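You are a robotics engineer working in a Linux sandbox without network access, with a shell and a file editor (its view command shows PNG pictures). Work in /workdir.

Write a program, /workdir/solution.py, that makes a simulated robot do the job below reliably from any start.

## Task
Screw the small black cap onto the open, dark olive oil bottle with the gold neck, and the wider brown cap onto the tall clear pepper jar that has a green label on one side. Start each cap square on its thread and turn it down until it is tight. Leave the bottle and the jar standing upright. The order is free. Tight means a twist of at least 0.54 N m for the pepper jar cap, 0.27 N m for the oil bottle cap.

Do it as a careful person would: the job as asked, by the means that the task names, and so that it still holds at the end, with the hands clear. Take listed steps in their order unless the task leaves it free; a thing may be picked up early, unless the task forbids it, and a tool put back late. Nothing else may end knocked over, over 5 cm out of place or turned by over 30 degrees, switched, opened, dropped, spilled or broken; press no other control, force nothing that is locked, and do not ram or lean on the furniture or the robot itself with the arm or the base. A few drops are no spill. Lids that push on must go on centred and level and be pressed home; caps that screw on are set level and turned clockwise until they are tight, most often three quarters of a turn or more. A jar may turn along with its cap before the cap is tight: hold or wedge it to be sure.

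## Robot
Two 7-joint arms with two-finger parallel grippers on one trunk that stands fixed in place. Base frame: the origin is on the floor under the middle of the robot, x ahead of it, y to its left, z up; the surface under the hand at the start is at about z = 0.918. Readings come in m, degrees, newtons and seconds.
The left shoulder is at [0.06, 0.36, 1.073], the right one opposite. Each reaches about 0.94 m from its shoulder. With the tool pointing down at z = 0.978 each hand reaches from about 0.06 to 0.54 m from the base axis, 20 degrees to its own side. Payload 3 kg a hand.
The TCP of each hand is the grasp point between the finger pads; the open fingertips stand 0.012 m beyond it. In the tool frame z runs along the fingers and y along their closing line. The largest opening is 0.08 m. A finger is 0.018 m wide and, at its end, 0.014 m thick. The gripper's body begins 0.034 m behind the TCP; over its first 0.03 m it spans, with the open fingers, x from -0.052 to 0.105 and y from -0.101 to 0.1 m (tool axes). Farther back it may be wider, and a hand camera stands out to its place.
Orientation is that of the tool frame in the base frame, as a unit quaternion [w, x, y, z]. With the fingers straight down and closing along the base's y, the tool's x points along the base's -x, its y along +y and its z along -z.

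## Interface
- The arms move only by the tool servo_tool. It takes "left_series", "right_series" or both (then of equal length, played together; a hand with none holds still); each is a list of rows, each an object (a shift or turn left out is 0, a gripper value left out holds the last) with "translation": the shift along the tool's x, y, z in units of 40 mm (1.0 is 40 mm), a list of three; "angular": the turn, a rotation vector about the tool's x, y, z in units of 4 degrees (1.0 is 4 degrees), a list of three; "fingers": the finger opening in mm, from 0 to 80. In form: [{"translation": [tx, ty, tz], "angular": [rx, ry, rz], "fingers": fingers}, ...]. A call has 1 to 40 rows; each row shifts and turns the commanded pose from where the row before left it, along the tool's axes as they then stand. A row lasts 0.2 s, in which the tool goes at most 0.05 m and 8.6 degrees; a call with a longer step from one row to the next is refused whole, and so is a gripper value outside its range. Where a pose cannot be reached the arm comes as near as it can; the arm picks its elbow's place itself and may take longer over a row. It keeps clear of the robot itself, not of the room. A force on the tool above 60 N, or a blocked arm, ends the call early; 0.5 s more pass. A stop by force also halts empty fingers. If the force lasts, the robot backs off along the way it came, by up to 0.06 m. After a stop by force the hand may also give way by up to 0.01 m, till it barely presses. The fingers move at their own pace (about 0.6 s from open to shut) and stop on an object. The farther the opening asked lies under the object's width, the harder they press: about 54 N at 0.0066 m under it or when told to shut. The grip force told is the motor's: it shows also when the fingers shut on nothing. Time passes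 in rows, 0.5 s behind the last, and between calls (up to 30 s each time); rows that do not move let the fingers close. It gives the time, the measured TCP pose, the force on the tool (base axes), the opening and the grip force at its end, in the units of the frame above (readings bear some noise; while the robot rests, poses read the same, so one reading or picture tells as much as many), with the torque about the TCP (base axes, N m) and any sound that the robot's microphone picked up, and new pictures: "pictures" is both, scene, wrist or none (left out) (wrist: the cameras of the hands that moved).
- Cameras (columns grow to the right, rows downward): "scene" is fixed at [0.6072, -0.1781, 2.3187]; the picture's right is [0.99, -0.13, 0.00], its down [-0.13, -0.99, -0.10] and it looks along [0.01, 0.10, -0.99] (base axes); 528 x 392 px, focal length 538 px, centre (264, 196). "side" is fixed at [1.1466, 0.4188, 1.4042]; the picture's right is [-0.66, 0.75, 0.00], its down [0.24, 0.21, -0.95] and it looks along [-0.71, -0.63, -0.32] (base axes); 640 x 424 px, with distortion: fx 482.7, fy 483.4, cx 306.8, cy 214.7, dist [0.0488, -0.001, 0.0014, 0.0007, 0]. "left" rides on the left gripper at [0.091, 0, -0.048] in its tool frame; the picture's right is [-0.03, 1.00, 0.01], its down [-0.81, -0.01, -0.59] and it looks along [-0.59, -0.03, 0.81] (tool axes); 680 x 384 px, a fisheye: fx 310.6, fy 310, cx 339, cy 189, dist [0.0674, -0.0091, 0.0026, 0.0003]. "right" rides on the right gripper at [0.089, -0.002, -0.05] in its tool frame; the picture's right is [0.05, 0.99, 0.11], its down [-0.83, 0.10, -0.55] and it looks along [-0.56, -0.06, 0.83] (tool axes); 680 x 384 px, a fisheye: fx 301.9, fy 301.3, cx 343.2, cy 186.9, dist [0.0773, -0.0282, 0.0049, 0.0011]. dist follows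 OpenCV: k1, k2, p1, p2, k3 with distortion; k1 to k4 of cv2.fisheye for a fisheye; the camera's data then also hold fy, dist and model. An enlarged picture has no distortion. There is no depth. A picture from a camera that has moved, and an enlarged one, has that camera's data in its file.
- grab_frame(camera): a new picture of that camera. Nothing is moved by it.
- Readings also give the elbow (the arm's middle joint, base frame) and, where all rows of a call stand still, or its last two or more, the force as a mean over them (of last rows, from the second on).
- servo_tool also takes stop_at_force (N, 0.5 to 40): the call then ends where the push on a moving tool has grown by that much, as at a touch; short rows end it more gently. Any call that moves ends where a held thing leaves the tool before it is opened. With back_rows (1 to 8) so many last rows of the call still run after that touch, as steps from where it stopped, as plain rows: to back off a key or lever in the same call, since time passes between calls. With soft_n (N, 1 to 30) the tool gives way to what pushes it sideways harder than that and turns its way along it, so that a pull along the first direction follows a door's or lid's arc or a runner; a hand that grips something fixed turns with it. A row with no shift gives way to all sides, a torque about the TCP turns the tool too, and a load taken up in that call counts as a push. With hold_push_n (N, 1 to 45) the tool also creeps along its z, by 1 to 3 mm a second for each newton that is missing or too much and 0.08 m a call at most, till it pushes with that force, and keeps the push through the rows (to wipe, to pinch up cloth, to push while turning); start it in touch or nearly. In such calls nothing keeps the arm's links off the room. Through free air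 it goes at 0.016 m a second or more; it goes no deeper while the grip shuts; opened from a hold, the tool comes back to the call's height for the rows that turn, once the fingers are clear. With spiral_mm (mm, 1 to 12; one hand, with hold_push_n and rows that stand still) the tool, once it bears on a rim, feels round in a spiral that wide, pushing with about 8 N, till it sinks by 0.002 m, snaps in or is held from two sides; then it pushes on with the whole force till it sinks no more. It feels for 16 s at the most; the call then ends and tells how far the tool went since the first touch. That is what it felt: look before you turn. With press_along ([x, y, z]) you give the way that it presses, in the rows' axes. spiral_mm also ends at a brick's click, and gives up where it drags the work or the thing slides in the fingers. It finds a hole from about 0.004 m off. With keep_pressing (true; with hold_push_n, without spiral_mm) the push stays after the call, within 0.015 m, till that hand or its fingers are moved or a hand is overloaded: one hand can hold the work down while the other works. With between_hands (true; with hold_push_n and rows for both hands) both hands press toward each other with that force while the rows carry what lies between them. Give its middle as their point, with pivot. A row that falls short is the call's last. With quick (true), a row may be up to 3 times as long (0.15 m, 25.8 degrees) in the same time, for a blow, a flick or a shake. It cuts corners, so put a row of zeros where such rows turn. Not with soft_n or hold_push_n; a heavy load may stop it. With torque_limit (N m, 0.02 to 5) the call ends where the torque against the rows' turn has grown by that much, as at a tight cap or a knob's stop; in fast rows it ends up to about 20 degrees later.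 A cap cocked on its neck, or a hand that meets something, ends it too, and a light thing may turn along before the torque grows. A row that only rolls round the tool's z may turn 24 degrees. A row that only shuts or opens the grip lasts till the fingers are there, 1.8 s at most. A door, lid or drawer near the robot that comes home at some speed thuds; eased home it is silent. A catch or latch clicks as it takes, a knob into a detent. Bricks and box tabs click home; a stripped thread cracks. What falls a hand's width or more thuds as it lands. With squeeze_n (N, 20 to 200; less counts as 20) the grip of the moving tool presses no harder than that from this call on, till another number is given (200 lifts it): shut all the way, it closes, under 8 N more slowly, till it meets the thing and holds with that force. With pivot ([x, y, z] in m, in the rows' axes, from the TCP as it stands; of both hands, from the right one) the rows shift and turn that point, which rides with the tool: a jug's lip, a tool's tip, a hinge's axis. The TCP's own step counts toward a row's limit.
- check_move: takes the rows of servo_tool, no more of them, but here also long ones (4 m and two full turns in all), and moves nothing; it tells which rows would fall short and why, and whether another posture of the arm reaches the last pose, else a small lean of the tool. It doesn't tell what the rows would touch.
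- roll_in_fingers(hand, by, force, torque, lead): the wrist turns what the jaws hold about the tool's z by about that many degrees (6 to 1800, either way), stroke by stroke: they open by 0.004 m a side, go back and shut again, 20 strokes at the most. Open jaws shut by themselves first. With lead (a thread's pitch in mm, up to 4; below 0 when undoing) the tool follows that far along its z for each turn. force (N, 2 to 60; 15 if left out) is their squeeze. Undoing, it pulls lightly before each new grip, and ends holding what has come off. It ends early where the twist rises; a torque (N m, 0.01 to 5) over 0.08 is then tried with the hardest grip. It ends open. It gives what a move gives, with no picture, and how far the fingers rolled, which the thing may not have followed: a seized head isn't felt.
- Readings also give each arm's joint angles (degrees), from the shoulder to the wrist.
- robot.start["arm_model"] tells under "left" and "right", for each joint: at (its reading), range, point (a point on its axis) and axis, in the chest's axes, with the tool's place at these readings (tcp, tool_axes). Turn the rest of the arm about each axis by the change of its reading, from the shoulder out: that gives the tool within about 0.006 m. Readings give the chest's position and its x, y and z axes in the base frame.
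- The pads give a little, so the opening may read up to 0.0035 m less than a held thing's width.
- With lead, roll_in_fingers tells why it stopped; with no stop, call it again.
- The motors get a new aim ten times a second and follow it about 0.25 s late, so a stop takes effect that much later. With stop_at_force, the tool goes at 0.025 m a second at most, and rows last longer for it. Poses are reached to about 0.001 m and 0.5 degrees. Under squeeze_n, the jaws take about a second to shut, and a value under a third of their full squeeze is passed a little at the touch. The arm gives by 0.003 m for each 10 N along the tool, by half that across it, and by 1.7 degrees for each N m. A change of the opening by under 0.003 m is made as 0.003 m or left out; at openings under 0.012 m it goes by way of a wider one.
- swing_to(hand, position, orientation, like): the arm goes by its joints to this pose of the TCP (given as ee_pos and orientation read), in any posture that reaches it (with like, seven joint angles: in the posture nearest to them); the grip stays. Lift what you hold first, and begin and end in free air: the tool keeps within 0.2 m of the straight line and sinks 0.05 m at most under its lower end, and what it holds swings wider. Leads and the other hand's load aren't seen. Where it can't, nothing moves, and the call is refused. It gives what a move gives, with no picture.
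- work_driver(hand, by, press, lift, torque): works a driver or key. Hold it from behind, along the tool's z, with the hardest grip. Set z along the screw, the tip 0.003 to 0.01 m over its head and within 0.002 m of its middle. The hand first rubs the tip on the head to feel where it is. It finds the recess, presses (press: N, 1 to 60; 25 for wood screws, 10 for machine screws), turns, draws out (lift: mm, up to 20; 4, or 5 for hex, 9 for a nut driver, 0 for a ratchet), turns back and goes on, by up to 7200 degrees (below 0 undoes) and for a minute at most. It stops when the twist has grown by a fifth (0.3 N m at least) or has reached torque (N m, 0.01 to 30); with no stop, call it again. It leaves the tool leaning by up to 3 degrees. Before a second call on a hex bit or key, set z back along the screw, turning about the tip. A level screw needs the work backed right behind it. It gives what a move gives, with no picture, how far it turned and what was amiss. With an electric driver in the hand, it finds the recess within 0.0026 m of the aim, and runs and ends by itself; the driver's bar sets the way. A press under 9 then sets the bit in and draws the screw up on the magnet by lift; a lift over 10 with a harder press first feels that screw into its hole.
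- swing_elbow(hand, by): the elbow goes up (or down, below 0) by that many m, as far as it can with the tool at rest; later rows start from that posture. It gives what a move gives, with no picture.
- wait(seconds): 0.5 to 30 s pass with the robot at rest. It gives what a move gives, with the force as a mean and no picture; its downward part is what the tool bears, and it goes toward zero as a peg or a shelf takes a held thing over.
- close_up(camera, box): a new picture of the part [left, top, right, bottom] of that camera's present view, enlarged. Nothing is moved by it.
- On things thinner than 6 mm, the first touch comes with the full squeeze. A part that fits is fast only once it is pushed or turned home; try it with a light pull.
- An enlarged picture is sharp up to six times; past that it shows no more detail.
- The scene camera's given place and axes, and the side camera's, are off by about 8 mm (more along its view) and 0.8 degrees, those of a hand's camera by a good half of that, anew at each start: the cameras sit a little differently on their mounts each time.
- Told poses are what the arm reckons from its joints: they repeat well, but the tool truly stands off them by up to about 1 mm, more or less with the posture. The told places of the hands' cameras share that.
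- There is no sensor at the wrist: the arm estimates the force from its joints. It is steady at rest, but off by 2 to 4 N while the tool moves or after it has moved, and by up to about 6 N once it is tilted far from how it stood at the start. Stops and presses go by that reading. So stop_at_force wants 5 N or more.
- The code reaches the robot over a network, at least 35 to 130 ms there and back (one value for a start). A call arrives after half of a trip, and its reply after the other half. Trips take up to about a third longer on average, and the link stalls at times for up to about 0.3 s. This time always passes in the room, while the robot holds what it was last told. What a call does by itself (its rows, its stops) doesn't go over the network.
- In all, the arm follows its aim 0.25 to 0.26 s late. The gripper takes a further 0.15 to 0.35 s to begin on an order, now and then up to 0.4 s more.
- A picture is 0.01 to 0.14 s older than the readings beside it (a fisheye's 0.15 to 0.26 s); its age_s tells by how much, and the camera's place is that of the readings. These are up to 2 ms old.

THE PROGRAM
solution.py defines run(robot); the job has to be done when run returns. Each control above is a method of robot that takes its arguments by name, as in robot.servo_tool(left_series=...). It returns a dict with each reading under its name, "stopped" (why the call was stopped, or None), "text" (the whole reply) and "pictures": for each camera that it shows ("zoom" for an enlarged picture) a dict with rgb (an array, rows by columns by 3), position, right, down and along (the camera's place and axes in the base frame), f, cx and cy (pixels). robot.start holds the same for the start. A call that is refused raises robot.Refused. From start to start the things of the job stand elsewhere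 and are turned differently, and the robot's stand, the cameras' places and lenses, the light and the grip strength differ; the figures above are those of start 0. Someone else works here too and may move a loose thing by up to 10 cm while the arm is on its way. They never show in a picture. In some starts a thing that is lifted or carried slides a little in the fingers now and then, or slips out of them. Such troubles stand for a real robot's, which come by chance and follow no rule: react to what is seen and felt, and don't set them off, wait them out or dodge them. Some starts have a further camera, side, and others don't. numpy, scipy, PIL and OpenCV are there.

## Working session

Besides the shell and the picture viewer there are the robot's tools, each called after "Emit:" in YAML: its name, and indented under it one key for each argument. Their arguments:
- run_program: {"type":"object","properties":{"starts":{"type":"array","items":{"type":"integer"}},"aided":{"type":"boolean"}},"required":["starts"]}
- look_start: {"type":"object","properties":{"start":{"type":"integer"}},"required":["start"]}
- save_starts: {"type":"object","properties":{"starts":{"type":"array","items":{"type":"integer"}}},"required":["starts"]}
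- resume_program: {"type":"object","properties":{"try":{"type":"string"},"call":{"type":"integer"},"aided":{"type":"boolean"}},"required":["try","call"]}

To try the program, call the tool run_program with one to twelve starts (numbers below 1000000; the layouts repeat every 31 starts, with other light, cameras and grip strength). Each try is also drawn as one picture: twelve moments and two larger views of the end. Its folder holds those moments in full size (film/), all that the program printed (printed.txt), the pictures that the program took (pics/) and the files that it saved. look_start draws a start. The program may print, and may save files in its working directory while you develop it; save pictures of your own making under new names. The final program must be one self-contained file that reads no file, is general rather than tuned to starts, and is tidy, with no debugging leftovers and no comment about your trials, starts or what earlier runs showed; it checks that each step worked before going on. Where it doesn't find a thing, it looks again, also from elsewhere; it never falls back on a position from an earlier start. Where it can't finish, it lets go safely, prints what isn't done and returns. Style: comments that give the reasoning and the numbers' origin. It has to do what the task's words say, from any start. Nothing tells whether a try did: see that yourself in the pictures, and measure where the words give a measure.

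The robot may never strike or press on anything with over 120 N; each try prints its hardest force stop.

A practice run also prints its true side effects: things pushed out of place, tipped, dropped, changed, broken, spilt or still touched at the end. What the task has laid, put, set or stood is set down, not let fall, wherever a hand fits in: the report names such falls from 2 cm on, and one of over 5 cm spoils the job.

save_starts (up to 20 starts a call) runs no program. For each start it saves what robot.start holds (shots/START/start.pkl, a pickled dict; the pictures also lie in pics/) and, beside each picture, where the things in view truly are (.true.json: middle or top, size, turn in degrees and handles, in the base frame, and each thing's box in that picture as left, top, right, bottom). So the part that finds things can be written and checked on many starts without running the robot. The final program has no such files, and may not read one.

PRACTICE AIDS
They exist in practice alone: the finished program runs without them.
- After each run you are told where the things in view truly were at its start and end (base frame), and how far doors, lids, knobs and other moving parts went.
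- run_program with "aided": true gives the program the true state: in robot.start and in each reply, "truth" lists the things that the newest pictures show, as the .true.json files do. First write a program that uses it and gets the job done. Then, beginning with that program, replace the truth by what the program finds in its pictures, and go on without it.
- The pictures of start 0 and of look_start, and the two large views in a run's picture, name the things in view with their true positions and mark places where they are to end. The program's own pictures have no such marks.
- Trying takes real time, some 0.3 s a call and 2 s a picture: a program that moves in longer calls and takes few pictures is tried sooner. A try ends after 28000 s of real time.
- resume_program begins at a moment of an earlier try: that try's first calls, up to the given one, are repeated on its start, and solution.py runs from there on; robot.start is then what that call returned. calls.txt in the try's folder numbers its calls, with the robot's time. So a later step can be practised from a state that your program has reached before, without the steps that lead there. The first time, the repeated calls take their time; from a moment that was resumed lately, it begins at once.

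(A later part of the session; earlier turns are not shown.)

```bash
cd /workdir && cat src/35_things.py src/40_room.py
```

```text
# ---------------------------------------------------------------------------------------------
# The four things.  Their measures were taken with the hand cameras and the jaws.  An outline is
# an array of edge pieces, each with four vectors: its place, its direction, the way to its
# inside, and the mix of red, green and blue that is higher inside than outside.
# ---------------------------------------------------------------------------------------------

DARK, WHITE, GOLD, GREEN = np.array([(-1, -1, -1), (1, 1, 1), (3, 1, -3), (-4, 2.5, -1)]) / 3


def pieces(place, direction, inward, tint):
    return np.stack(np.broadcast_arrays(place, direction, inward, tint), -2).reshape(-1, 4, 3)


def line(start, end, inward, tint, count):
    start, end = np.array(start, float), np.array(end, float)
    return pieces(start + (end - start) * (np.arange(count)[:, None] + 0.5) / count,
                  unit(end - start), inward, tint)


def section(x, y, corner, count):
    """Points evenly round a rounded rectangle (or circle), and the outward normals there."""
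    out = heading(np.linspace(0.25, 360.25, 721))
    points = corner * out + np.sign(out) * (x - corner, y - corner, 0)
    run = np.r_[0, np.cumsum(norm(np.diff(points, axis=0)))]
    even = interp1d(run, np.c_[points, out], axis=0)(np.linspace(0, run[-1], count, endpoint=False))
    return even[:, :3], even[:, 3:]


def ring(eye, shape, height, inward, tint, rim=True):
    """A section with its inside above (1) or below (-1).  A rim is an outline where just one of
    its two faces is turned to the eye; a painted line shows on the near side."""
    points, out = shape
    facing = dot(unit((eye - points) * (1, 1, 0)), out)
    near_side = (eye[2] - height) * inward > 0 or not rim
    return pieces(points + height * UP, vec(-out[:, 1], out[:, 0], 0), inward * UP - rim * out,
                  tint)[facing > 0.1 if near_side else facing < -0.1]


def flanks(eye, shape, low, high, tint, count):
    """The two upright lines along which the eye grazes a prism."""
    points, out = shape
    aside = wrap(bearing(eye - points) - bearing(eye))
    return np.vstack([line(points[i] + low * UP, points[i] + high * UP, -out[i], tint, count)
                      for i in (aside.argmin(), aside.argmax())])


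class Thing:
    """Something that stands upright; pos is the middle of its foot."""
    yaws = [0.0]  # those that a search has to try

    def __init__(self, name, *solids):
        """Each solid is a prism from the foot up: half its x, half its y, corner radius, top."""
        self.name, self.solids = name, solids
        x, y, corner, _ = solids[0]
        self.radius, self.height = np.hypot(x - corner, y - corner) + corner, solids[-1][3]
        self.pos, self.yaw = None, 0.0

    def put(self, pos, yaw):
        self.pos, self.yaw = pos, yaw

    def distance(self, points):
        to = points - self.pos
        along, across = abs(to @ heading(self.yaw)), abs(to @ heading(self.yaw + 90))
        gaps = []
        for x, y, corner, top in self.solids:
            side = np.hypot(np.maximum(along - x + corner, 0), np.maximum(across - y + corner, 0)) - corner
            end = abs(to[..., 2] - top / 2) - top / 2
            gaps.append(np.hypot(np.maximum(side, 0), np.maximum(end, 0)))
        return np.min(gaps, 0)

    def in_view(self, view, pos, yaw):
        """The outline in the room, as `view` would see it with the thing at that place."""
        spin = Rotation.from_euler("z", yaw, degrees=True).as_matrix()
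        outline = self.outline((view.pos - pos) @ spin)
        place, direction, inward = np.moveaxis(outline[:, :3] @ spin.T, 1, 0)
        across = unit(np.cross(place + pos - view.pos, direction))
        return place + pos, direction, across * np.sign(dot(across, inward))[:, None], outline[:, 3]

    def search(self, views, seeds):
        """The best few places near the seeds, by the contrast across the outline there."""
        shifts = vec(*np.mgrid[-3:4, -3:4].reshape(2, -1), 0) * 0.005
        tried = []
        for seed, yaw in itertools.product(seeds, self.yaws):
            score = 0
            for view in views:
                place, _, across, tint = self.in_view(view, seed, yaw)
                inner, outer = (sample(view.soft, view.project(place + side * across + shifts[:, None]))
                                for side in (0.004, -0.004))
                contrast = dot(np.log((inner[..., :3] + 30) / (outer[..., :3] + 30)), tint)
                score = score + (np.tanh(contrast / 0.2) * inner[..., 3] * outer[..., 3]).mean(1)
            tried.append((score.max(), seed + shifts[score.argmax()], yaw))
        return [entry[1:] for entry in sorted(tried, key=lambda entry: -entry[0])[:4]]

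    def edges(self, view, pos, yaw, span):
        """Outline points, rays to the strongest fitting edge within `span` of each, and the
        outline's direction; also the size of a pixel there, and how many points are in sight."""
        place, direction, across, tint = self.in_view(view, pos, yaw)
        pixel = norm(place - view.pos) / view.focal[0]
        steps = np.linspace(-1, 1, 41)
        reach = np.maximum(span, 3 * pixel)[:, None]
        probes = place[:, None] + (steps * reach)[..., None] * across[:, None]
        half = (np.maximum(0.7 * pixel[:, None], reach / 20) * across)[:, None]
        inner, outer = (sum(sample(view.soft, view.project(probes + side * half + along * direction[:, None]))
                            for along in (-0.0005, 0, 0.0005)) / 3 for side in (1, -1))
        seen = np.minimum(inner, outer)[..., 3].min(1) > 0.5
        rise = dot((inner - outer)[..., :3], tint[:, None])
        top = (rise * (1 - 0.5 * steps ** 2))[:, 1:-1].argmax(1) + 1
        before, peak, after = (rise[np.arange(len(top)), top + k] for k in (-1, 0, 1))
        found = seen & (peak > 2.5) & (abs(steps[top]) < 0.9)  # 2.5 grey levels are above the grain
        offset = steps[top] + 0.05 * np.clip((after - before) / (2 * abs(2 * peak - before - after) + 1e-6), -2, 2)
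        rays = unit(place + offset[:, None] * reach * across - view.pos)
        return place[found], rays[found], direction[found], pixel[found], seen.sum()

    def fit(self, views, pos, yaw, z_spread):
        """Move the outline onto the pictures' edges: place, yaw and the share of it that fits."""
        z = pos[2]
        for span in (0.006, 0.004, 0.002, 0.0015):
            found = [self.edges(view, pos, yaw, span) for view in views]
            place, rays, direction, pixel = (np.concatenate(part) for part in list(zip(*found))[:4])
            if len(place) < 8:
                return pos, yaw, 0.0
            eyes = np.repeat([view.pos for view in views], [len(f[0]) for f in found], axis=0)
            normal = unit(np.cross(rays, direction)) / np.hypot(0.5 * pixel, span / 6)[:, None]

            def misses(change):
                moved = turned(place - pos, UP, change[3]) + pos + change[:3]
                return dot(moved - eyes, normal)

            def costs(change):
                miss = misses(change)  # Cauchy's loss, so that foreign edges hardly pull
                return np.r_[np.sign(miss) * np.sqrt(np.log1p(miss ** 2)),
                             change / (0.01, 0.01, 0.01, 15), (pos[2] + change[2] - z) / z_spread]

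            change = least_squares(costs, np.zeros(4), x_scale=(1e-3, 1e-3, 1e-3, 1)).x
            share = (abs(misses(change)) < 2).sum() / (sum(f[4] for f in found) + 5)
            pos, yaw = pos + change[:3], yaw + change[3]
        return pos, yaw, share

    def locate(self, views, seeds, z_spread):
        fits = [self.fit(views, pos, yaw, z_spread) for pos, yaw in self.search(views, seeds)]
        return max(fits, key=lambda fit: fit[2])


class Cap(Thing):
    def __init__(self, name, radius, height):
        super().__init__(name, (radius, radius, radius, height))
        self.shape = section(radius, radius, radius, 36)
        self.opening = min(2 * radius + 0.024, 0.08)  # of the fingers, to come and go

    def outline(self, eye):
        return np.vstack([ring(eye, self.shape, 0, 1, DARK), ring(eye, self.shape, self.height, -1, DARK),
                          flanks(eye, self.shape, 0, self.height, DARK, 5)])


class Vessel(Thing):
    """seat is the height of the cap's lower edge once it sits on the thread, twist what the task
    calls tight (N m).  A grip is (height, how far the TCP stays short of the axis, width)."""
    home = None  # the place and yaw that it has to end at
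    capped = tight = False

    def parts(self):
        return [self, self.cap] if self.capped else [self]

    def put(self, pos, yaw):
        self.pos, self.yaw = pos, yaw
        if self.capped:
            self.cap.pos = pos + self.seat * UP

    @contextmanager
    def imagined(self, pos, yaw, capped):
        """For planning: as if it stood there."""
        truly = self.pos, self.yaw, self.capped, self.cap.pos
        self.capped = capped
        self.put(pos, yaw)
        try:
            yield
        finally:
            self.pos, self.yaw, self.capped, self.cap.pos = truly


class Bottle(Vessel):
    seat, twist, square = 0.2305, 0.27, False
    body_grips = [(height, 0.003, 0.052) for height in (0.11, 0.135)]
    body, band, finish = (section(r, r, r, 32) for r in (0.026, 0.0133, 0.0128))

    def __init__(self):
        super().__init__("oil bottle", (0.026, 0.026, 0.026, 0.16), (0.02, 0.02, 0.02, 0.178),
                         (0.0133, 0.0133, 0.0133, 0.243))
        self.cap = Cap("black cap", 0.0152, 0.019)

    def neck_grips(self):
        return [(0.208, 0, 0.0266), (0.24, 0, 0.0304) if self.capped else (0.234, 0, 0.026)]

    def outline(self, eye):
        """Black body and finish, and the gold band between them."""
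        return np.vstack([
            ring(eye, self.body, 0.001, 1, DARK)[::2], flanks(eye, self.body, 0.005, 0.14, DARK, 8),
            ring(eye, self.band, 0.191, 1, GOLD, rim=False), ring(eye, self.band, 0.2255, -1, GOLD, rim=False),
            flanks(eye, self.band, 0.191, 0.2255, GOLD, 6),
            flanks(eye, self.finish, 0.2255, 0.243, DARK, 4), ring(eye, self.finish, 0.243, -1, DARK)[::2]])


class Jar(Vessel):
    seat, twist, square = 0.179, 0.54, True
    body_grips = [(height, short, 0.068) for height in (0.105, 0.13) for short in (0.009, 0.015)]
    body, corns = section(0.032, 0.036, 0.014, 48), section(0.029, 0.033, 0.013, 20)
    yaws = np.arange(0.0, 360, 12)

    def __init__(self):
        super().__init__("pepper jar", (0.032, 0.036, 0.012, 0.162), (0.022, 0.025, 0.012, 0.197))
        self.cap = Cap("brown cap", 0.03075, 0.024)

    def neck_grips(self):
        return [(0.192, 0, 0.0615) if self.capped else (0.187, 0, 0.045)]

    def outline(self, eye):
        """The glass, which is a little darker than what is behind it; the peppercorns in it; the
        green label between its orange stripes; and the white label, which shows only in front."""
        parts = [flanks(eye, self.body, 0.02, 0.15, DARK, 8),
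                 ring(eye, self.corns, 0.004, 1, DARK), ring(eye, self.corns, 0.026, -1, DARK)]
        labels = [(0.0255, -0.033, -0.035, 0.03, 0.1345, GREEN), (0.018, 0.0365, 0.0365, 0.028, 0.129, WHITE)]
        for x, y_side, y, low, high, tint in labels if eye[1] > 0.05 else labels[:1]:
            if abs(eye[1] - y) > 0.12 * norm(eye - 0.08 * UP):  # else it is seen edge on
                parts += [line((s * x, y_side, low), (s * x, y_side, high), (-s, 0, 0), tint, 7) for s in (1, -1)]
                parts += [line((-0.016, y, z), (0.016, y, z), s * UP, tint, 5) for z, s in ((low, 1), (high, -1))]
        return np.vstack(parts)


def seeds_for(thing, points, counter):
    """Places where the room's edge points cluster like the thing's upper part, with none above."""
    heights = points[:, 2] - counter
    grid = np.mgrid[0.2:1.1:0.005, -0.8:0.8:0.005].reshape(2, -1).T

    def count(low, high, radius):
        layer = points[(low < heights) & (heights < high), :2]
        return cKDTree(layer).query_ball_point(grid, radius, return_length=True)

    low, top = 0.6 * thing.height - 0.02, thing.height + 0.015
    score = count(low, top, thing.radius + 0.005) / (
        count(low, top, thing.radius + 0.02) + 3 * count(top + 0.01, 1, 0.8 * thing.radius) + 60)
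    seeds = []
    for _ in range(8):
        seeds.append(np.r_[grid[score.argmax()], counter])
        score[norm(grid - seeds[-1][:2]) < 0.025] = 0
    return seeds


# ---------------------------------------------------------------------------------------------
# The room.  Its surfaces are too plain for ordinary stereo, but their edges can be matched.
# ---------------------------------------------------------------------------------------------

def edge_field(view):
    """For each pixel the way (in the room) in which it gets brighter, with length 1 on an edge and
    0 off it; and rays and ways of the edge pixels alone."""
    shade = np.log(cv2.GaussianBlur(view.rgb.astype(np.float32), (0, 0), 1.0) + 30)
    gx, gy = (cv2.Sobel(shade, -1, *order) / 8 for order in ((1, 0), (0, 1)))
    channel = (gx ** 2 + gy ** 2).argmax(-1)[..., None]
    gx, gy = (np.take_along_axis(g, channel, -1) for g in (gx, gy))
    steep = np.hypot(gx, gy)[..., 0]
    rays = view.rays(vec(*np.indices(steep.shape)[::-1])).astype(np.float32)
    ways = unit(gx * np.gradient(rays, axis=1) + gy * np.gradient(rays, axis=0))
    crest = (steep / (cv2.dilate(steep, np.ones((5, 5))) + 0.006)) ** 2  # 0.006: the grain's share
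    field = np.dstack([ways * crest[..., None], np.ones_like(steep)]) * view.free[..., None]
    edges = cv2.Canny(np.int16(gx * 4000), np.int16(gy * 4000), 50, 100, L2gradient=True) * view.free > 250
    return field, rays[edges], ways[edges]


def edge_points(views):
    """Points on the room's edges: along each edge pixel's ray, the depth at which the nine nearest
    views show an edge that runs the same way."""
    fields = [edge_field(view) for view in views]
    depths = 1 / np.linspace(1 / 1.3, 1 / 0.16, 240, dtype=np.float32)  # steps of about a pixel
    found, finders = [], []
    for number, (view, (_, rays, ways)) in enumerate(zip(views, fields)):
        rays, ways = rays[::3], ways[::3]
        ray, depth = np.nonzero(abs(view.pos[2] + rays[:, 2:] * depths - 1.05) < 0.3)
        points, way = np.float32(view.pos) + rays[ray] * depths[depth, None], ways[ray]
        agree, seen = np.zeros((2, len(ray)), np.float32)
        for other in np.argsort([norm(v.pos - view.pos) for v in views])[1:10]:
            shown = sample(fields[other][0], views[other].project(points))
            agree += np.maximum(dot(shown[:, :3], way), 0) ** 2
            seen += shown[:, 3]
        score = np.zeros((len(rays), len(depths)), np.float32)
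        score[ray, depth] = agree / (seen + 2)
        best = score.argmax(1)
        rival = np.where(abs(np.arange(len(depths)) - best[:, None]) > 5, score, 0).max(1)
        sure = score.max(1) > np.maximum(0.13, rival / 0.7)
        found.append(view.pos + rays[sure] * depths[best[sure], None])
        finders += [number] * sure.sum()
    points = np.vstack(found)
    # Chance matches scatter: keep what four views put within 12 mm, and no lone specks of that.
    _, near = cKDTree(points).query(points, 24, distance_upper_bound=0.012)
    points = points[(np.diff(np.sort(np.r_[finders, -1][near]), prepend=-1) > 0).sum(1) >= 4]
    return points[cKDTree(points).query(points, [20])[0][:, 0] < 0.05]


class Room:
    """What stands on the counter, as a map of heights, and where the counter is bare."""
    CELL = 0.01
    CELLS = vec(*np.mgrid[0:130, -100:100], 0) * CELL  # all that the arms can reach

    def __init__(self, views, points, counter, things):
        self.counter, self.things = counter, things
        self.cells = self.CELLS + counter * UP
        points = points[np.min([thing.distance(points) for thing in things], 0) > 0.02]
        points = points[(points[:, 2] > counter - 0.03) & (abs(points[:, :2] - (0.72, 0)) < (0.56, 0.98)).all(1)]
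        tops = np.full(self.cells.shape[:2], -1.0)
        np.maximum.at(tops, self.cell(points), points[:, 2] - counter)
        self.heights = np.where(tops > 0.02, tops, 0)  # lower points are the counter's own edges
        levels = np.arange(62) * self.CELL
        self.gaps = ndimage.distance_transform_edt((levels > self.heights[..., None] + self.CELL / 2)
                                                   | (self.heights == 0)[..., None], self.CELL)
        # Bare counter has the colour that lies round the things, and no edge parts it from them.
        shown = np.array([sample(view.soft, view.project(self.cells)) for view in views])
        shown = np.ma.masked_where(np.repeat(shown[..., 3:] < 0.99, 3, -1), np.log(shown[..., :3] + 10))
        beside = np.min([norm(self.cells - thing.pos) for thing in things], 0) < 0.15
        beside &= ndimage.distance_transform_edt(self.heights == 0) > 3
        change = np.ma.median(shown - np.ma.median(shown[:, beside], 1)[:, None, None], 0).filled(9)
        plain = (abs(change.mean(-1)) < 0.4) & (np.ptp(change, axis=-1) < 0.14)
        patches, _ = ndimage.label(plain & (ndimage.distance_transform_edt(tops < -0.5) > 1.5))
        bare = np.isin(patches, patches[beside & (patches > 0)])
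        self.bare = ndimage.distance_transform_edt(bare, self.CELL)  # how far it goes on all round

    def cell(self, points):
        return tuple(np.round((points - self.cells[0, 0])[..., :2].T / self.CELL).astype(int))

    def distance(self, points, but=()):
        """From the points to whatever stands on the counter."""
        gaps = ndimage.map_coordinates(self.gaps, np.moveaxis(points - self.cells[0, 0], -1, 0) / self.CELL,
                                       order=1, mode="nearest")
        return np.min([gaps] + [thing.distance(points) for thing in self.things if thing not in but], 0)

    def ways(self, vessel, lift):
        """The cost of carrying the vessel to each cell with its foot that high, and a function that
        gives the way to a place.  Ways keep off what is higher, and more so off what the hand could
        strike."""
        heights = self.heights.copy()
        for thing in self.things:
            if thing is not vessel and not (thing is vessel.cap and vessel.capped):
                under = norm((self.cells - thing.pos)[..., :2]) < thing.radius
                heights[under] = np.maximum(heights[under], thing.height)
        gap = ndimage.distance_transform_edt(heights < lift - 0.008, self.CELL) - vessel.radius
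        tall = ndimage.distance_transform_edt(heights < lift + 0.18, self.CELL)
        start = self.cell(vessel.pos)
        toll = 1 + (0.025 / np.maximum(gap, 0.004)) ** 2 + (0.1 / np.maximum(tall, 0.02)) ** 2
        toll = np.where(gap < min(0.006, gap[start] - 0.002), 1e6, toll).ravel()
        number = np.arange(toll.size).reshape(gap.shape)
        steps = [step for step in itertools.product((-1, 0, 1), repeat=2) if any(step)]
        source = np.tile(number[1:-1, 1:-1].ravel(), 8)
        target = np.concatenate([np.roll(number, step, (0, 1))[1:-1, 1:-1].ravel() for step in steps])
        length = np.repeat(norm(np.array(steps)) * self.CELL, len(source) // 8)
        graph = sparse.csr_matrix((toll[target] * length, (source, target)), (toll.size,) * 2)
        cost, before = dijkstra(graph, indices=number[start], return_predecessors=True)

        def way(place):
            chain = [number[self.cell(place)]]
            while before[chain[-1]] >= 0:
                chain.append(before[chain[-1]])
            points = np.vstack([vessel.pos, self.cells.reshape(-1, 3)[chain[-2:0:-1]], place])
            middle = ndimage.gaussian_filter1d(points, 1.5, axis=0, mode="nearest")[2:-2:3]
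            return np.vstack([vessel.pos, middle, place])

        return cost.reshape(gap.shape), way
```

```bash
cd /workdir && cat src/50_plan.py
```

```text
# ---------------------------------------------------------------------------------------------
# Planning.  A cost of 0 is a move with room to spare, about 5 one that barely goes.
# ---------------------------------------------------------------------------------------------

STAND_OFF = 0.08  # from here the whole thing is in the camera's view and the fingers are clear of it
CAP_RISE = 0.028  # caps come and go straight down and up: 18 mm of thread, and 10 mm of air
REST = np.array([-10.0, -38, 0, 102, 0, 104, -10])  # hand high and drawn back, on its own side
JOINT_WEIGHT = np.array([1, 1, 0.8, 0.8, 0.4, 0.4, 0.2])  # about how far each joint moves the hand
LIFTS = (0.012, 0.04, 0.07, 0.14)  # over nothing, caps, a board, food; low is best, should it slip


class Options:
    """Ways for one arm to do a step, as columns of equal length."""

    def __init__(self, **columns):
        vars(self).update(columns)

    def __len__(self):
        return len(self.cost)

    def __getitem__(self, rows):
        return Options(**{name: column[rows] for name, column in vars(self).items()})

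    def best(self, count, per_pose=1):
        """The cheapest that are possible; only a few for each pose, so that they differ."""
        order = np.lexsort((self.cost, self.pose))
        rank = np.arange(len(order)) - np.searchsorted(self.pose[order], self.pose[order])
        kept = self[order[(rank < per_pose) & np.isfinite(self.cost[order])]]
        return kept[np.argsort(kept.cost)[:count]]


def pinch(share):
    """The cost of having only that share of a comfortable margin; under a seventh it is no go."""
    return np.where(share > 1 / 7, 1 / np.clip(share, 1 / 7, 1) - 1, np.inf)


def apart(one, other):
    """The least gap between two bodies of spheres; the first may be a batch."""
    gaps = cdist(one[0].reshape(-1, 3), other[0]) - other[1]
    return (gaps.min(1).reshape(one[0].shape[:-1]) - one[1]).min(-1)


def cheapest(entries):
    return min(entries, key=lambda entry: entry[0], default=(np.inf, None))


class Planner:
    def __init__(self, room):
        self.room = room

    def leeway(self, hand, q, gap, but=()):
        """The least clearance, as a share of 25 mm for the hand and of 50 mm for the arm."""
        centres, radii = body(hand, q, gap)
        over_counter = centres[..., 2] - self.room.counter + 0.005
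        over_counter[..., :FINGER_SPHERES] += 0.02  # fingers have to come down to the caps
        gaps = np.minimum(self.room.distance(centres, but), over_counter) - radii
        of_hand = FINGER_SPHERES + len(HAND_SPHERES)
        upper_arm = norm(centres[..., :of_hand, None, :] - centres[..., None, [-4, -3], :]).min(-1) - 0.07
        stand = centres[..., :of_hand, 0] - 0.14  # the arms' feet reach this far forward
        own = (np.minimum(upper_arm, stand) - radii[:of_hand]).min(-1)
        return np.minimum(np.minimum(gaps[..., :of_hand].min(-1), own) / 0.025, gaps[..., of_hand:].min(-1) / 0.05)

    def trace(self, hand, q, poses, gap, but):
        """Postures along a straight-line move through the poses, and the worst cost up to each."""
        path, costs = [], []
        for tcp, tool in poses:
            before, (q, miss) = q, follow(hand, q, tcp, tool)
            cost = pinch(self.leeway(hand, q, gap, but)) + pinch(slack(q) / 20)
            smooth = (miss < 0.001) & (abs(q - before).max(-1) < 35)  # more: it is near a singularity
            path.append(q)
            costs.append(np.where(smooth, cost, np.inf))
        return np.stack(path, 1), np.maximum.accumulate(np.stack(costs, 1), 1)

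    def grasps(self, hand, things, grips, yaws, pitches, gap, rise=0.0):
        """Ways to close on things[0], each with the posture at its stand-off (entry)."""
        grip, yaw, pitch, flip = (a.ravel() for a in np.meshgrid(range(len(grips)), yaws, pitches, (1, -1)))
        height, short, width = np.array(grips, float)[grip].T
        tool = tool_axes(yaw, pitch, flip)
        offset = height[:, None] * UP - short[:, None] * heading(yaw)
        spheres = (things[0].pos + offset)[:, None] + HAND_SPHERES[:, :3] @ np.swapaxes(tool, 1, 2)
        fits = np.all([(thing.distance(spheres) > HAND_SPHERES[:, 3]).all(1) for thing in things], 0)
        fits &= (self.room.distance(spheres, things) > HAND_SPHERES[:, 3]).all(1)
        found = Options(hand=np.full(len(yaw), hand), pose=np.arange(len(yaw)), yaw=yaw, pitch=pitch, flip=flip,
                        tool=tool, offset=offset, width=width, rise=np.full(len(yaw), rise),
                        away=rise * UP - (STAND_OFF - rise) * tool[..., 2])[fits]
        index, q = postures(hand, things[0].pos + found.offset, found.tool)
        found = found[index]
        crossing = np.maximum(links(hand, q)[2] @ (0, MIRROR[hand][1], 0) + 0.1, 0)  # of the wrist
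        found.q, found.cost = q, 2 * crossing + norm((q - REST) * JOINT_WEIGHT) / 250
        found.cost = found.cost + pinch(self.leeway(hand, q, gap, things)) + pinch(slack(q) / 20)
        found = found.best(500, per_pose=4)
        tcp = things[0].pos + found.offset
        path, costs = self.trace(hand, found.q, [(tcp + share * found.away, found.tool) for share in (0.4, 1)],
                                 gap, things)
        found.entry, found.cost = path[:, -1], found.cost + costs[:, -1] / 2
        return found.best(500, per_pose=4)

    def cap_grasps(self, hand, things):
        """The TCP goes 17 mm above the cap's lower edge, which keeps the fingertips 2 to 5 mm higher
        than that edge.  Leaning grasps reach farther but hold less of the cap."""
        found = self.grasps(hand, things, [(0.017, 0, 2 * things[0].radius)], np.arange(0, 360, 15.0),
                            (90, 80, 70, 60, 50), things[0].opening, CAP_RISE)
        found.cost = found.cost + (90 - found.pitch) / 30
        return found

    def vessel_grasps(self, hand, vessel, grips, pitches):
        yaws = vessel.yaw + np.arange(0, 360, 90) if vessel.square else np.arange(0, 360, 15.0)
        return self.grasps(hand, vessel.parts(), grips, yaws, pitches, 0.08)

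    def capping(self, vessel):
        """Cost, and the pick and the seat; they lean alike, so that the cap stays level."""
        pairs = []
        for hand in HANDS:
            picks = self.cap_grasps(hand, [vessel.cap])
            with vessel.imagined(vessel.pos, vessel.yaw, capped=True):
                seats = self.cap_grasps(hand, [vessel.cap, vessel])
            total = np.where((picks.pitch * picks.flip)[:, None] == seats.pitch * seats.flip,
                             picks.cost[:, None] + seats.cost, np.inf)
            if total.size:
                pick, seat = np.unravel_index(total.argmin(), total.shape)
                pairs.append((total.min(), (picks[pick], seats[seat])))
        return cheapest(pairs)

    def strokes(self, hand, vessel):
        """Grasps on the seated cap, each with the stroke (in steps of 20 degrees) that pays best."""
        things = [vessel.cap, vessel]
        found = self.cap_grasps(hand, things).best(300, per_pose=2)
        turns = np.arange(20.0, 121, 20)
        poses = [(vessel.cap.pos + found.offset, tool_axes(found.yaw - turn, found.pitch, found.flip))
                 for turn in turns]
        found.path, costs = self.trace(hand, found.q, poses, vessel.cap.opening, things)
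        costs = costs + 60 / turns
        found.stroke, found.cost = turns[costs.argmin(1)], found.cost + costs.min(1)
        return found.best(60)

    def tightening(self, vessel):
        """Cost, and the hold and the strokes that go together without the arms meeting."""
        pairs = []
        for hand in HANDS:
            holds = self.vessel_grasps(hand, vessel, vessel.body_grips, (5, 15, 25)).best(30)
            turns = self.strokes(OTHER[hand], vessel) if len(holds) else []
            if not len(turns):
                continue
            swept = body(OTHER[hand], np.hstack([turns.entry[:, None], turns.q[:, None], turns.path]),
                         vessel.cap.opening)
            used = np.arange(-1, turns.path.shape[1] + 1) * 20 <= turns.stroke[:, None]
            for hold in holds:
                if hold.cost + turns.cost[0] < cheapest(pairs)[0]:
                    gaps = np.where(used, apart(swept, body(hand, hold.q)), 1).min(1)
                    total = hold.cost + turns.cost + pinch(gaps / 0.03)
                    pairs.append((total.min(), (hold, turns[total.argmin()])))
        return cheapest(pairs)

    def work(self, vessel, to_beat=np.inf):
        """The cost of what is left to do on the vessel where it stands."""
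        cost = 0 if vessel.capped else self.capping(vessel)[0]
        with vessel.imagined(vessel.pos, vessel.yaw, capped=True):
            return cost if vessel.tight or cost >= to_beat else cost + self.tightening(vessel)[0]

    def lifts(self, vessel):
        """Grasps to carry the vessel by; hung from its neck it keeps itself upright."""
        found = {hand: self.vessel_grasps(hand, vessel, vessel.neck_grips() + vessel.body_grips[-1:],
                                          (90, 75, 60, 45, 30, 15, 5)) for hand in HANDS}
        for grasps in found.values():
            grasps.cost = grasps.cost + 2 * (grasps.offset[:, 2] < 0.16)
        return {hand: grasps.best(200, per_pose=3) for hand, grasps in found.items() if len(grasps)}

    def carrying(self, vessel, lifts, way, lift, yaw):
        """Cost, and the grasp that takes the vessel along the way and leaves it at that yaw."""
        best = []
        for hand, found in lifts.items():
            swing = np.diff(bearing(way[[0, -1]] - SHOULDER * MIRROR[hand]))
            turns = wrap(np.array([yaw - vessel.yaw]) if vessel.square else swing + (0, -40, 40))
            found = found[np.tile(np.arange(len(found)), len(turns))]
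            found.turn = np.repeat(turns, len(found) // len(turns))
            poses = carried(found, way, lift)
            end, tool = poses[-1][0] - lift * UP, poses[-1][1]
            poses += [(end - back * tool[..., 2], tool) for back in (0, 0.4 * STAND_OFF, STAND_OFF)]
            path, costs = self.trace(hand, found.q, poses, 0.08, vessel.parts())
            found.exit, total = path[:, -1], found.cost / 2 + costs[:, -1] + abs(found.turn) / 200
            best.append((total.min(), found[total.argmin()]))
        return cheapest(best)

    def moving(self, vessel, wish, to_beat=np.inf):
        """Cost (with the work there) and the carry to one of the free cells that `wish` rates lowest."""
        room, lifts, best, work = self.room, self.lifts(vessel), (to_beat, None), {}
        free = np.minimum(room.bare + 0.01, room.distance(room.cells, vessel.parts())) > vessel.radius + 0.02
        for lift in LIFTS if lifts else ():
            toll, way = room.ways(vessel, lift)
            rating = np.where(free & (toll < 1000), wish + toll, np.inf)
            for _ in range(8):
                cell = np.unravel_index(rating.argmin(), rating.shape)
                place = room.cells[cell]
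                fixed = 4 + 30 * lift + toll[cell] / 2  # 4 for the risk of any carrying, there and back
                if rating[cell] == np.inf or fixed + 2 > best[0]:
                    break
                rating[norm(room.cells - place) < 0.07] = np.inf
                for turn in (0, -30, 30) if vessel.square else (0,):
                    if (cell, turn) not in work:
                        with vessel.imagined(place, vessel.yaw + turn, vessel.capped):
                            work[cell, turn] = self.work(vessel, best[0] - fixed - 1)
                    if fixed + work[cell, turn] < best[0]:
                        cost, grasp = self.carrying(vessel, lifts, way(place), lift, vessel.yaw + turn)
                        best = cheapest([best, (fixed + work[cell, turn] + cost, (grasp, way(place), lift))])
                if best[0] < fixed + 4:  # no other spot could be much better
                    return best
        return best

    def fetching(self, vessel):
        """Cost of finishing the vessel, and the carry to a better spot (None: it can stay)."""
        here = self.work(vessel)
        if here < 7:
            return here, None
        # One hand has to point down there (0.72 m at most), the other sideways (0.9 m); the palms
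        # need 0.15 m all round, and so does the hand that fetches the cap.
        cells = self.room.cells
        near, far = np.sort([norm((cells - SHOULDER * MIRROR[hand])[..., :2]) for hand in HANDS], 0)
        lacks = [near - 0.66, far - 0.8, 0.45 - cells[..., 0], 0.13 - norm(cells - vessel.cap.pos),
                 0.19 - self.room.distance(cells + 0.17 * UP, vessel.parts())]
        return self.moving(vessel, 20 * np.maximum(lacks, 0).sum(0), here)

    def parking(self, vessel, other):
        """Cost and the carry that takes a finished vessel well out of the other one's way."""
        cells = self.room.cells
        lacks = [0.35 - norm(cells - place) for place in (other.pos, other.cap.pos)]
        return self.moving(vessel, 20 * np.maximum(lacks, 0).sum(0))

    def returning(self, vessel):
        """Cost and the carry home.  That is the tight end, so the carry is planned from there and
        turned round; up to 15 mm more room is taken there, which is well within the 5 cm allowed."""
        (place, yaw), now, now_yaw, best = vessel.home, vessel.pos, vessel.yaw, []
        places = place + np.vstack([(0, 0, 0), 0.015 * heading(np.arange(0, 360, 30.0))])
        gaps = self.room.distance(places + 0.03 * UP, vessel.parts()) - vessel.radius
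        for place in (places[np.minimum(gaps, 0.03).argmax()], place, place + 0.02 * unit(now - place)):
            with vessel.imagined(place, yaw, vessel.capped):
                lifts = self.lifts(vessel)
                for lift in LIFTS:
                    toll, way = self.room.ways(vessel, lift)
                    fixed = 30 * lift + toll[self.room.cell(now)] / 2
                    if fixed < min(500, cheapest(best)[0]):
                        cost, grasp = self.carrying(vessel, lifts, way(now), lift, now_yaw)
                        best.append((fixed + cost, (grasp, way(now)[::-1], lift)))
            if cheapest(best)[0] < 3:
                break
        cost, carry = cheapest(best)
        if cost < np.inf:
            grasp = carry[0]
            grasp.yaw, grasp.turn, grasp.entry = grasp.yaw + grasp.turn, -grasp.turn, grasp.exit
            grasp.offset, grasp.away = (turned(v, UP, -grasp.turn) for v in (grasp.offset, grasp.away))
            grasp.tool = tool_axes(grasp.yaw, grasp.pitch, grasp.flip)
        return cost, carry

    def route(self, hand, start, goal, gap, other, but=()):
        """Postures between which the arm can swing straight (in its joints) from start to goal:
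        the cheapest chain through random postures, with steps checked only when they are wanted."""
        def cost(q):
            share = np.minimum(self.leeway(hand, q, gap, but), apart(body(hand, q, gap), other) / 0.03)
            return pinch(share) + np.maximum(2 - share, 0)

        random = np.random.default_rng(0)
        for spread in (15, 35):
            mix = random.dirichlet((0.5, 0.5, 0.5), 1500) @ np.array([start, goal, REST])
            nodes = np.clip(mix + random.normal(0, spread, mix.shape) * random.random((1500, 1)), LOW + 8, HIGH - 8)
            nodes = np.vstack([start, goal, nodes[cost(nodes) < 1][:150]])
            length = cdist(nodes * JOINT_WEIGHT, nodes * JOINT_WEIGHT)
            weights, checked = length + 10, set()
            for _ in range(600):
                total, before = dijkstra(weights, indices=0, return_predecessors=True)
                if total[1] == np.inf:
                    break
                chain = [1]
                while chain[0]:
                    chain.insert(0, before[chain[0]])
                fresh = set(zip(chain, chain[1:])) - checked
                if not fresh:
                    return nodes[chain]
                for a, b in fresh:
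                    between = np.linspace(nodes[a], nodes[b], 4 + int(length[a, b] / 1.2))[1:-1]
                    weights[a, b] = weights[b, a] = 10 + length[a, b] * (1 + 3 * cost(between).mean())
                    checked |= {(a, b), (b, a)}
        raise Trouble(f"no clear way for the {hand} arm")


def carried(grasp, way, lift):
    """Poses of a hand that raises what it grasps and takes it along the way, turning it evenly."""
    count = max(len(way), 2 + int(np.max(abs(grasp.turn)) / 12))
    poses = []
    for share in np.linspace(0, 1, count):
        place = interp1d(np.linspace(0, 1, len(way)), way, axis=0)(share) + lift * UP
        poses.append((place + turned(grasp.offset, UP, share * grasp.turn),
                      tool_axes(grasp.yaw + share * grasp.turn, grasp.pitch, grasp.flip)))
    return poses
```

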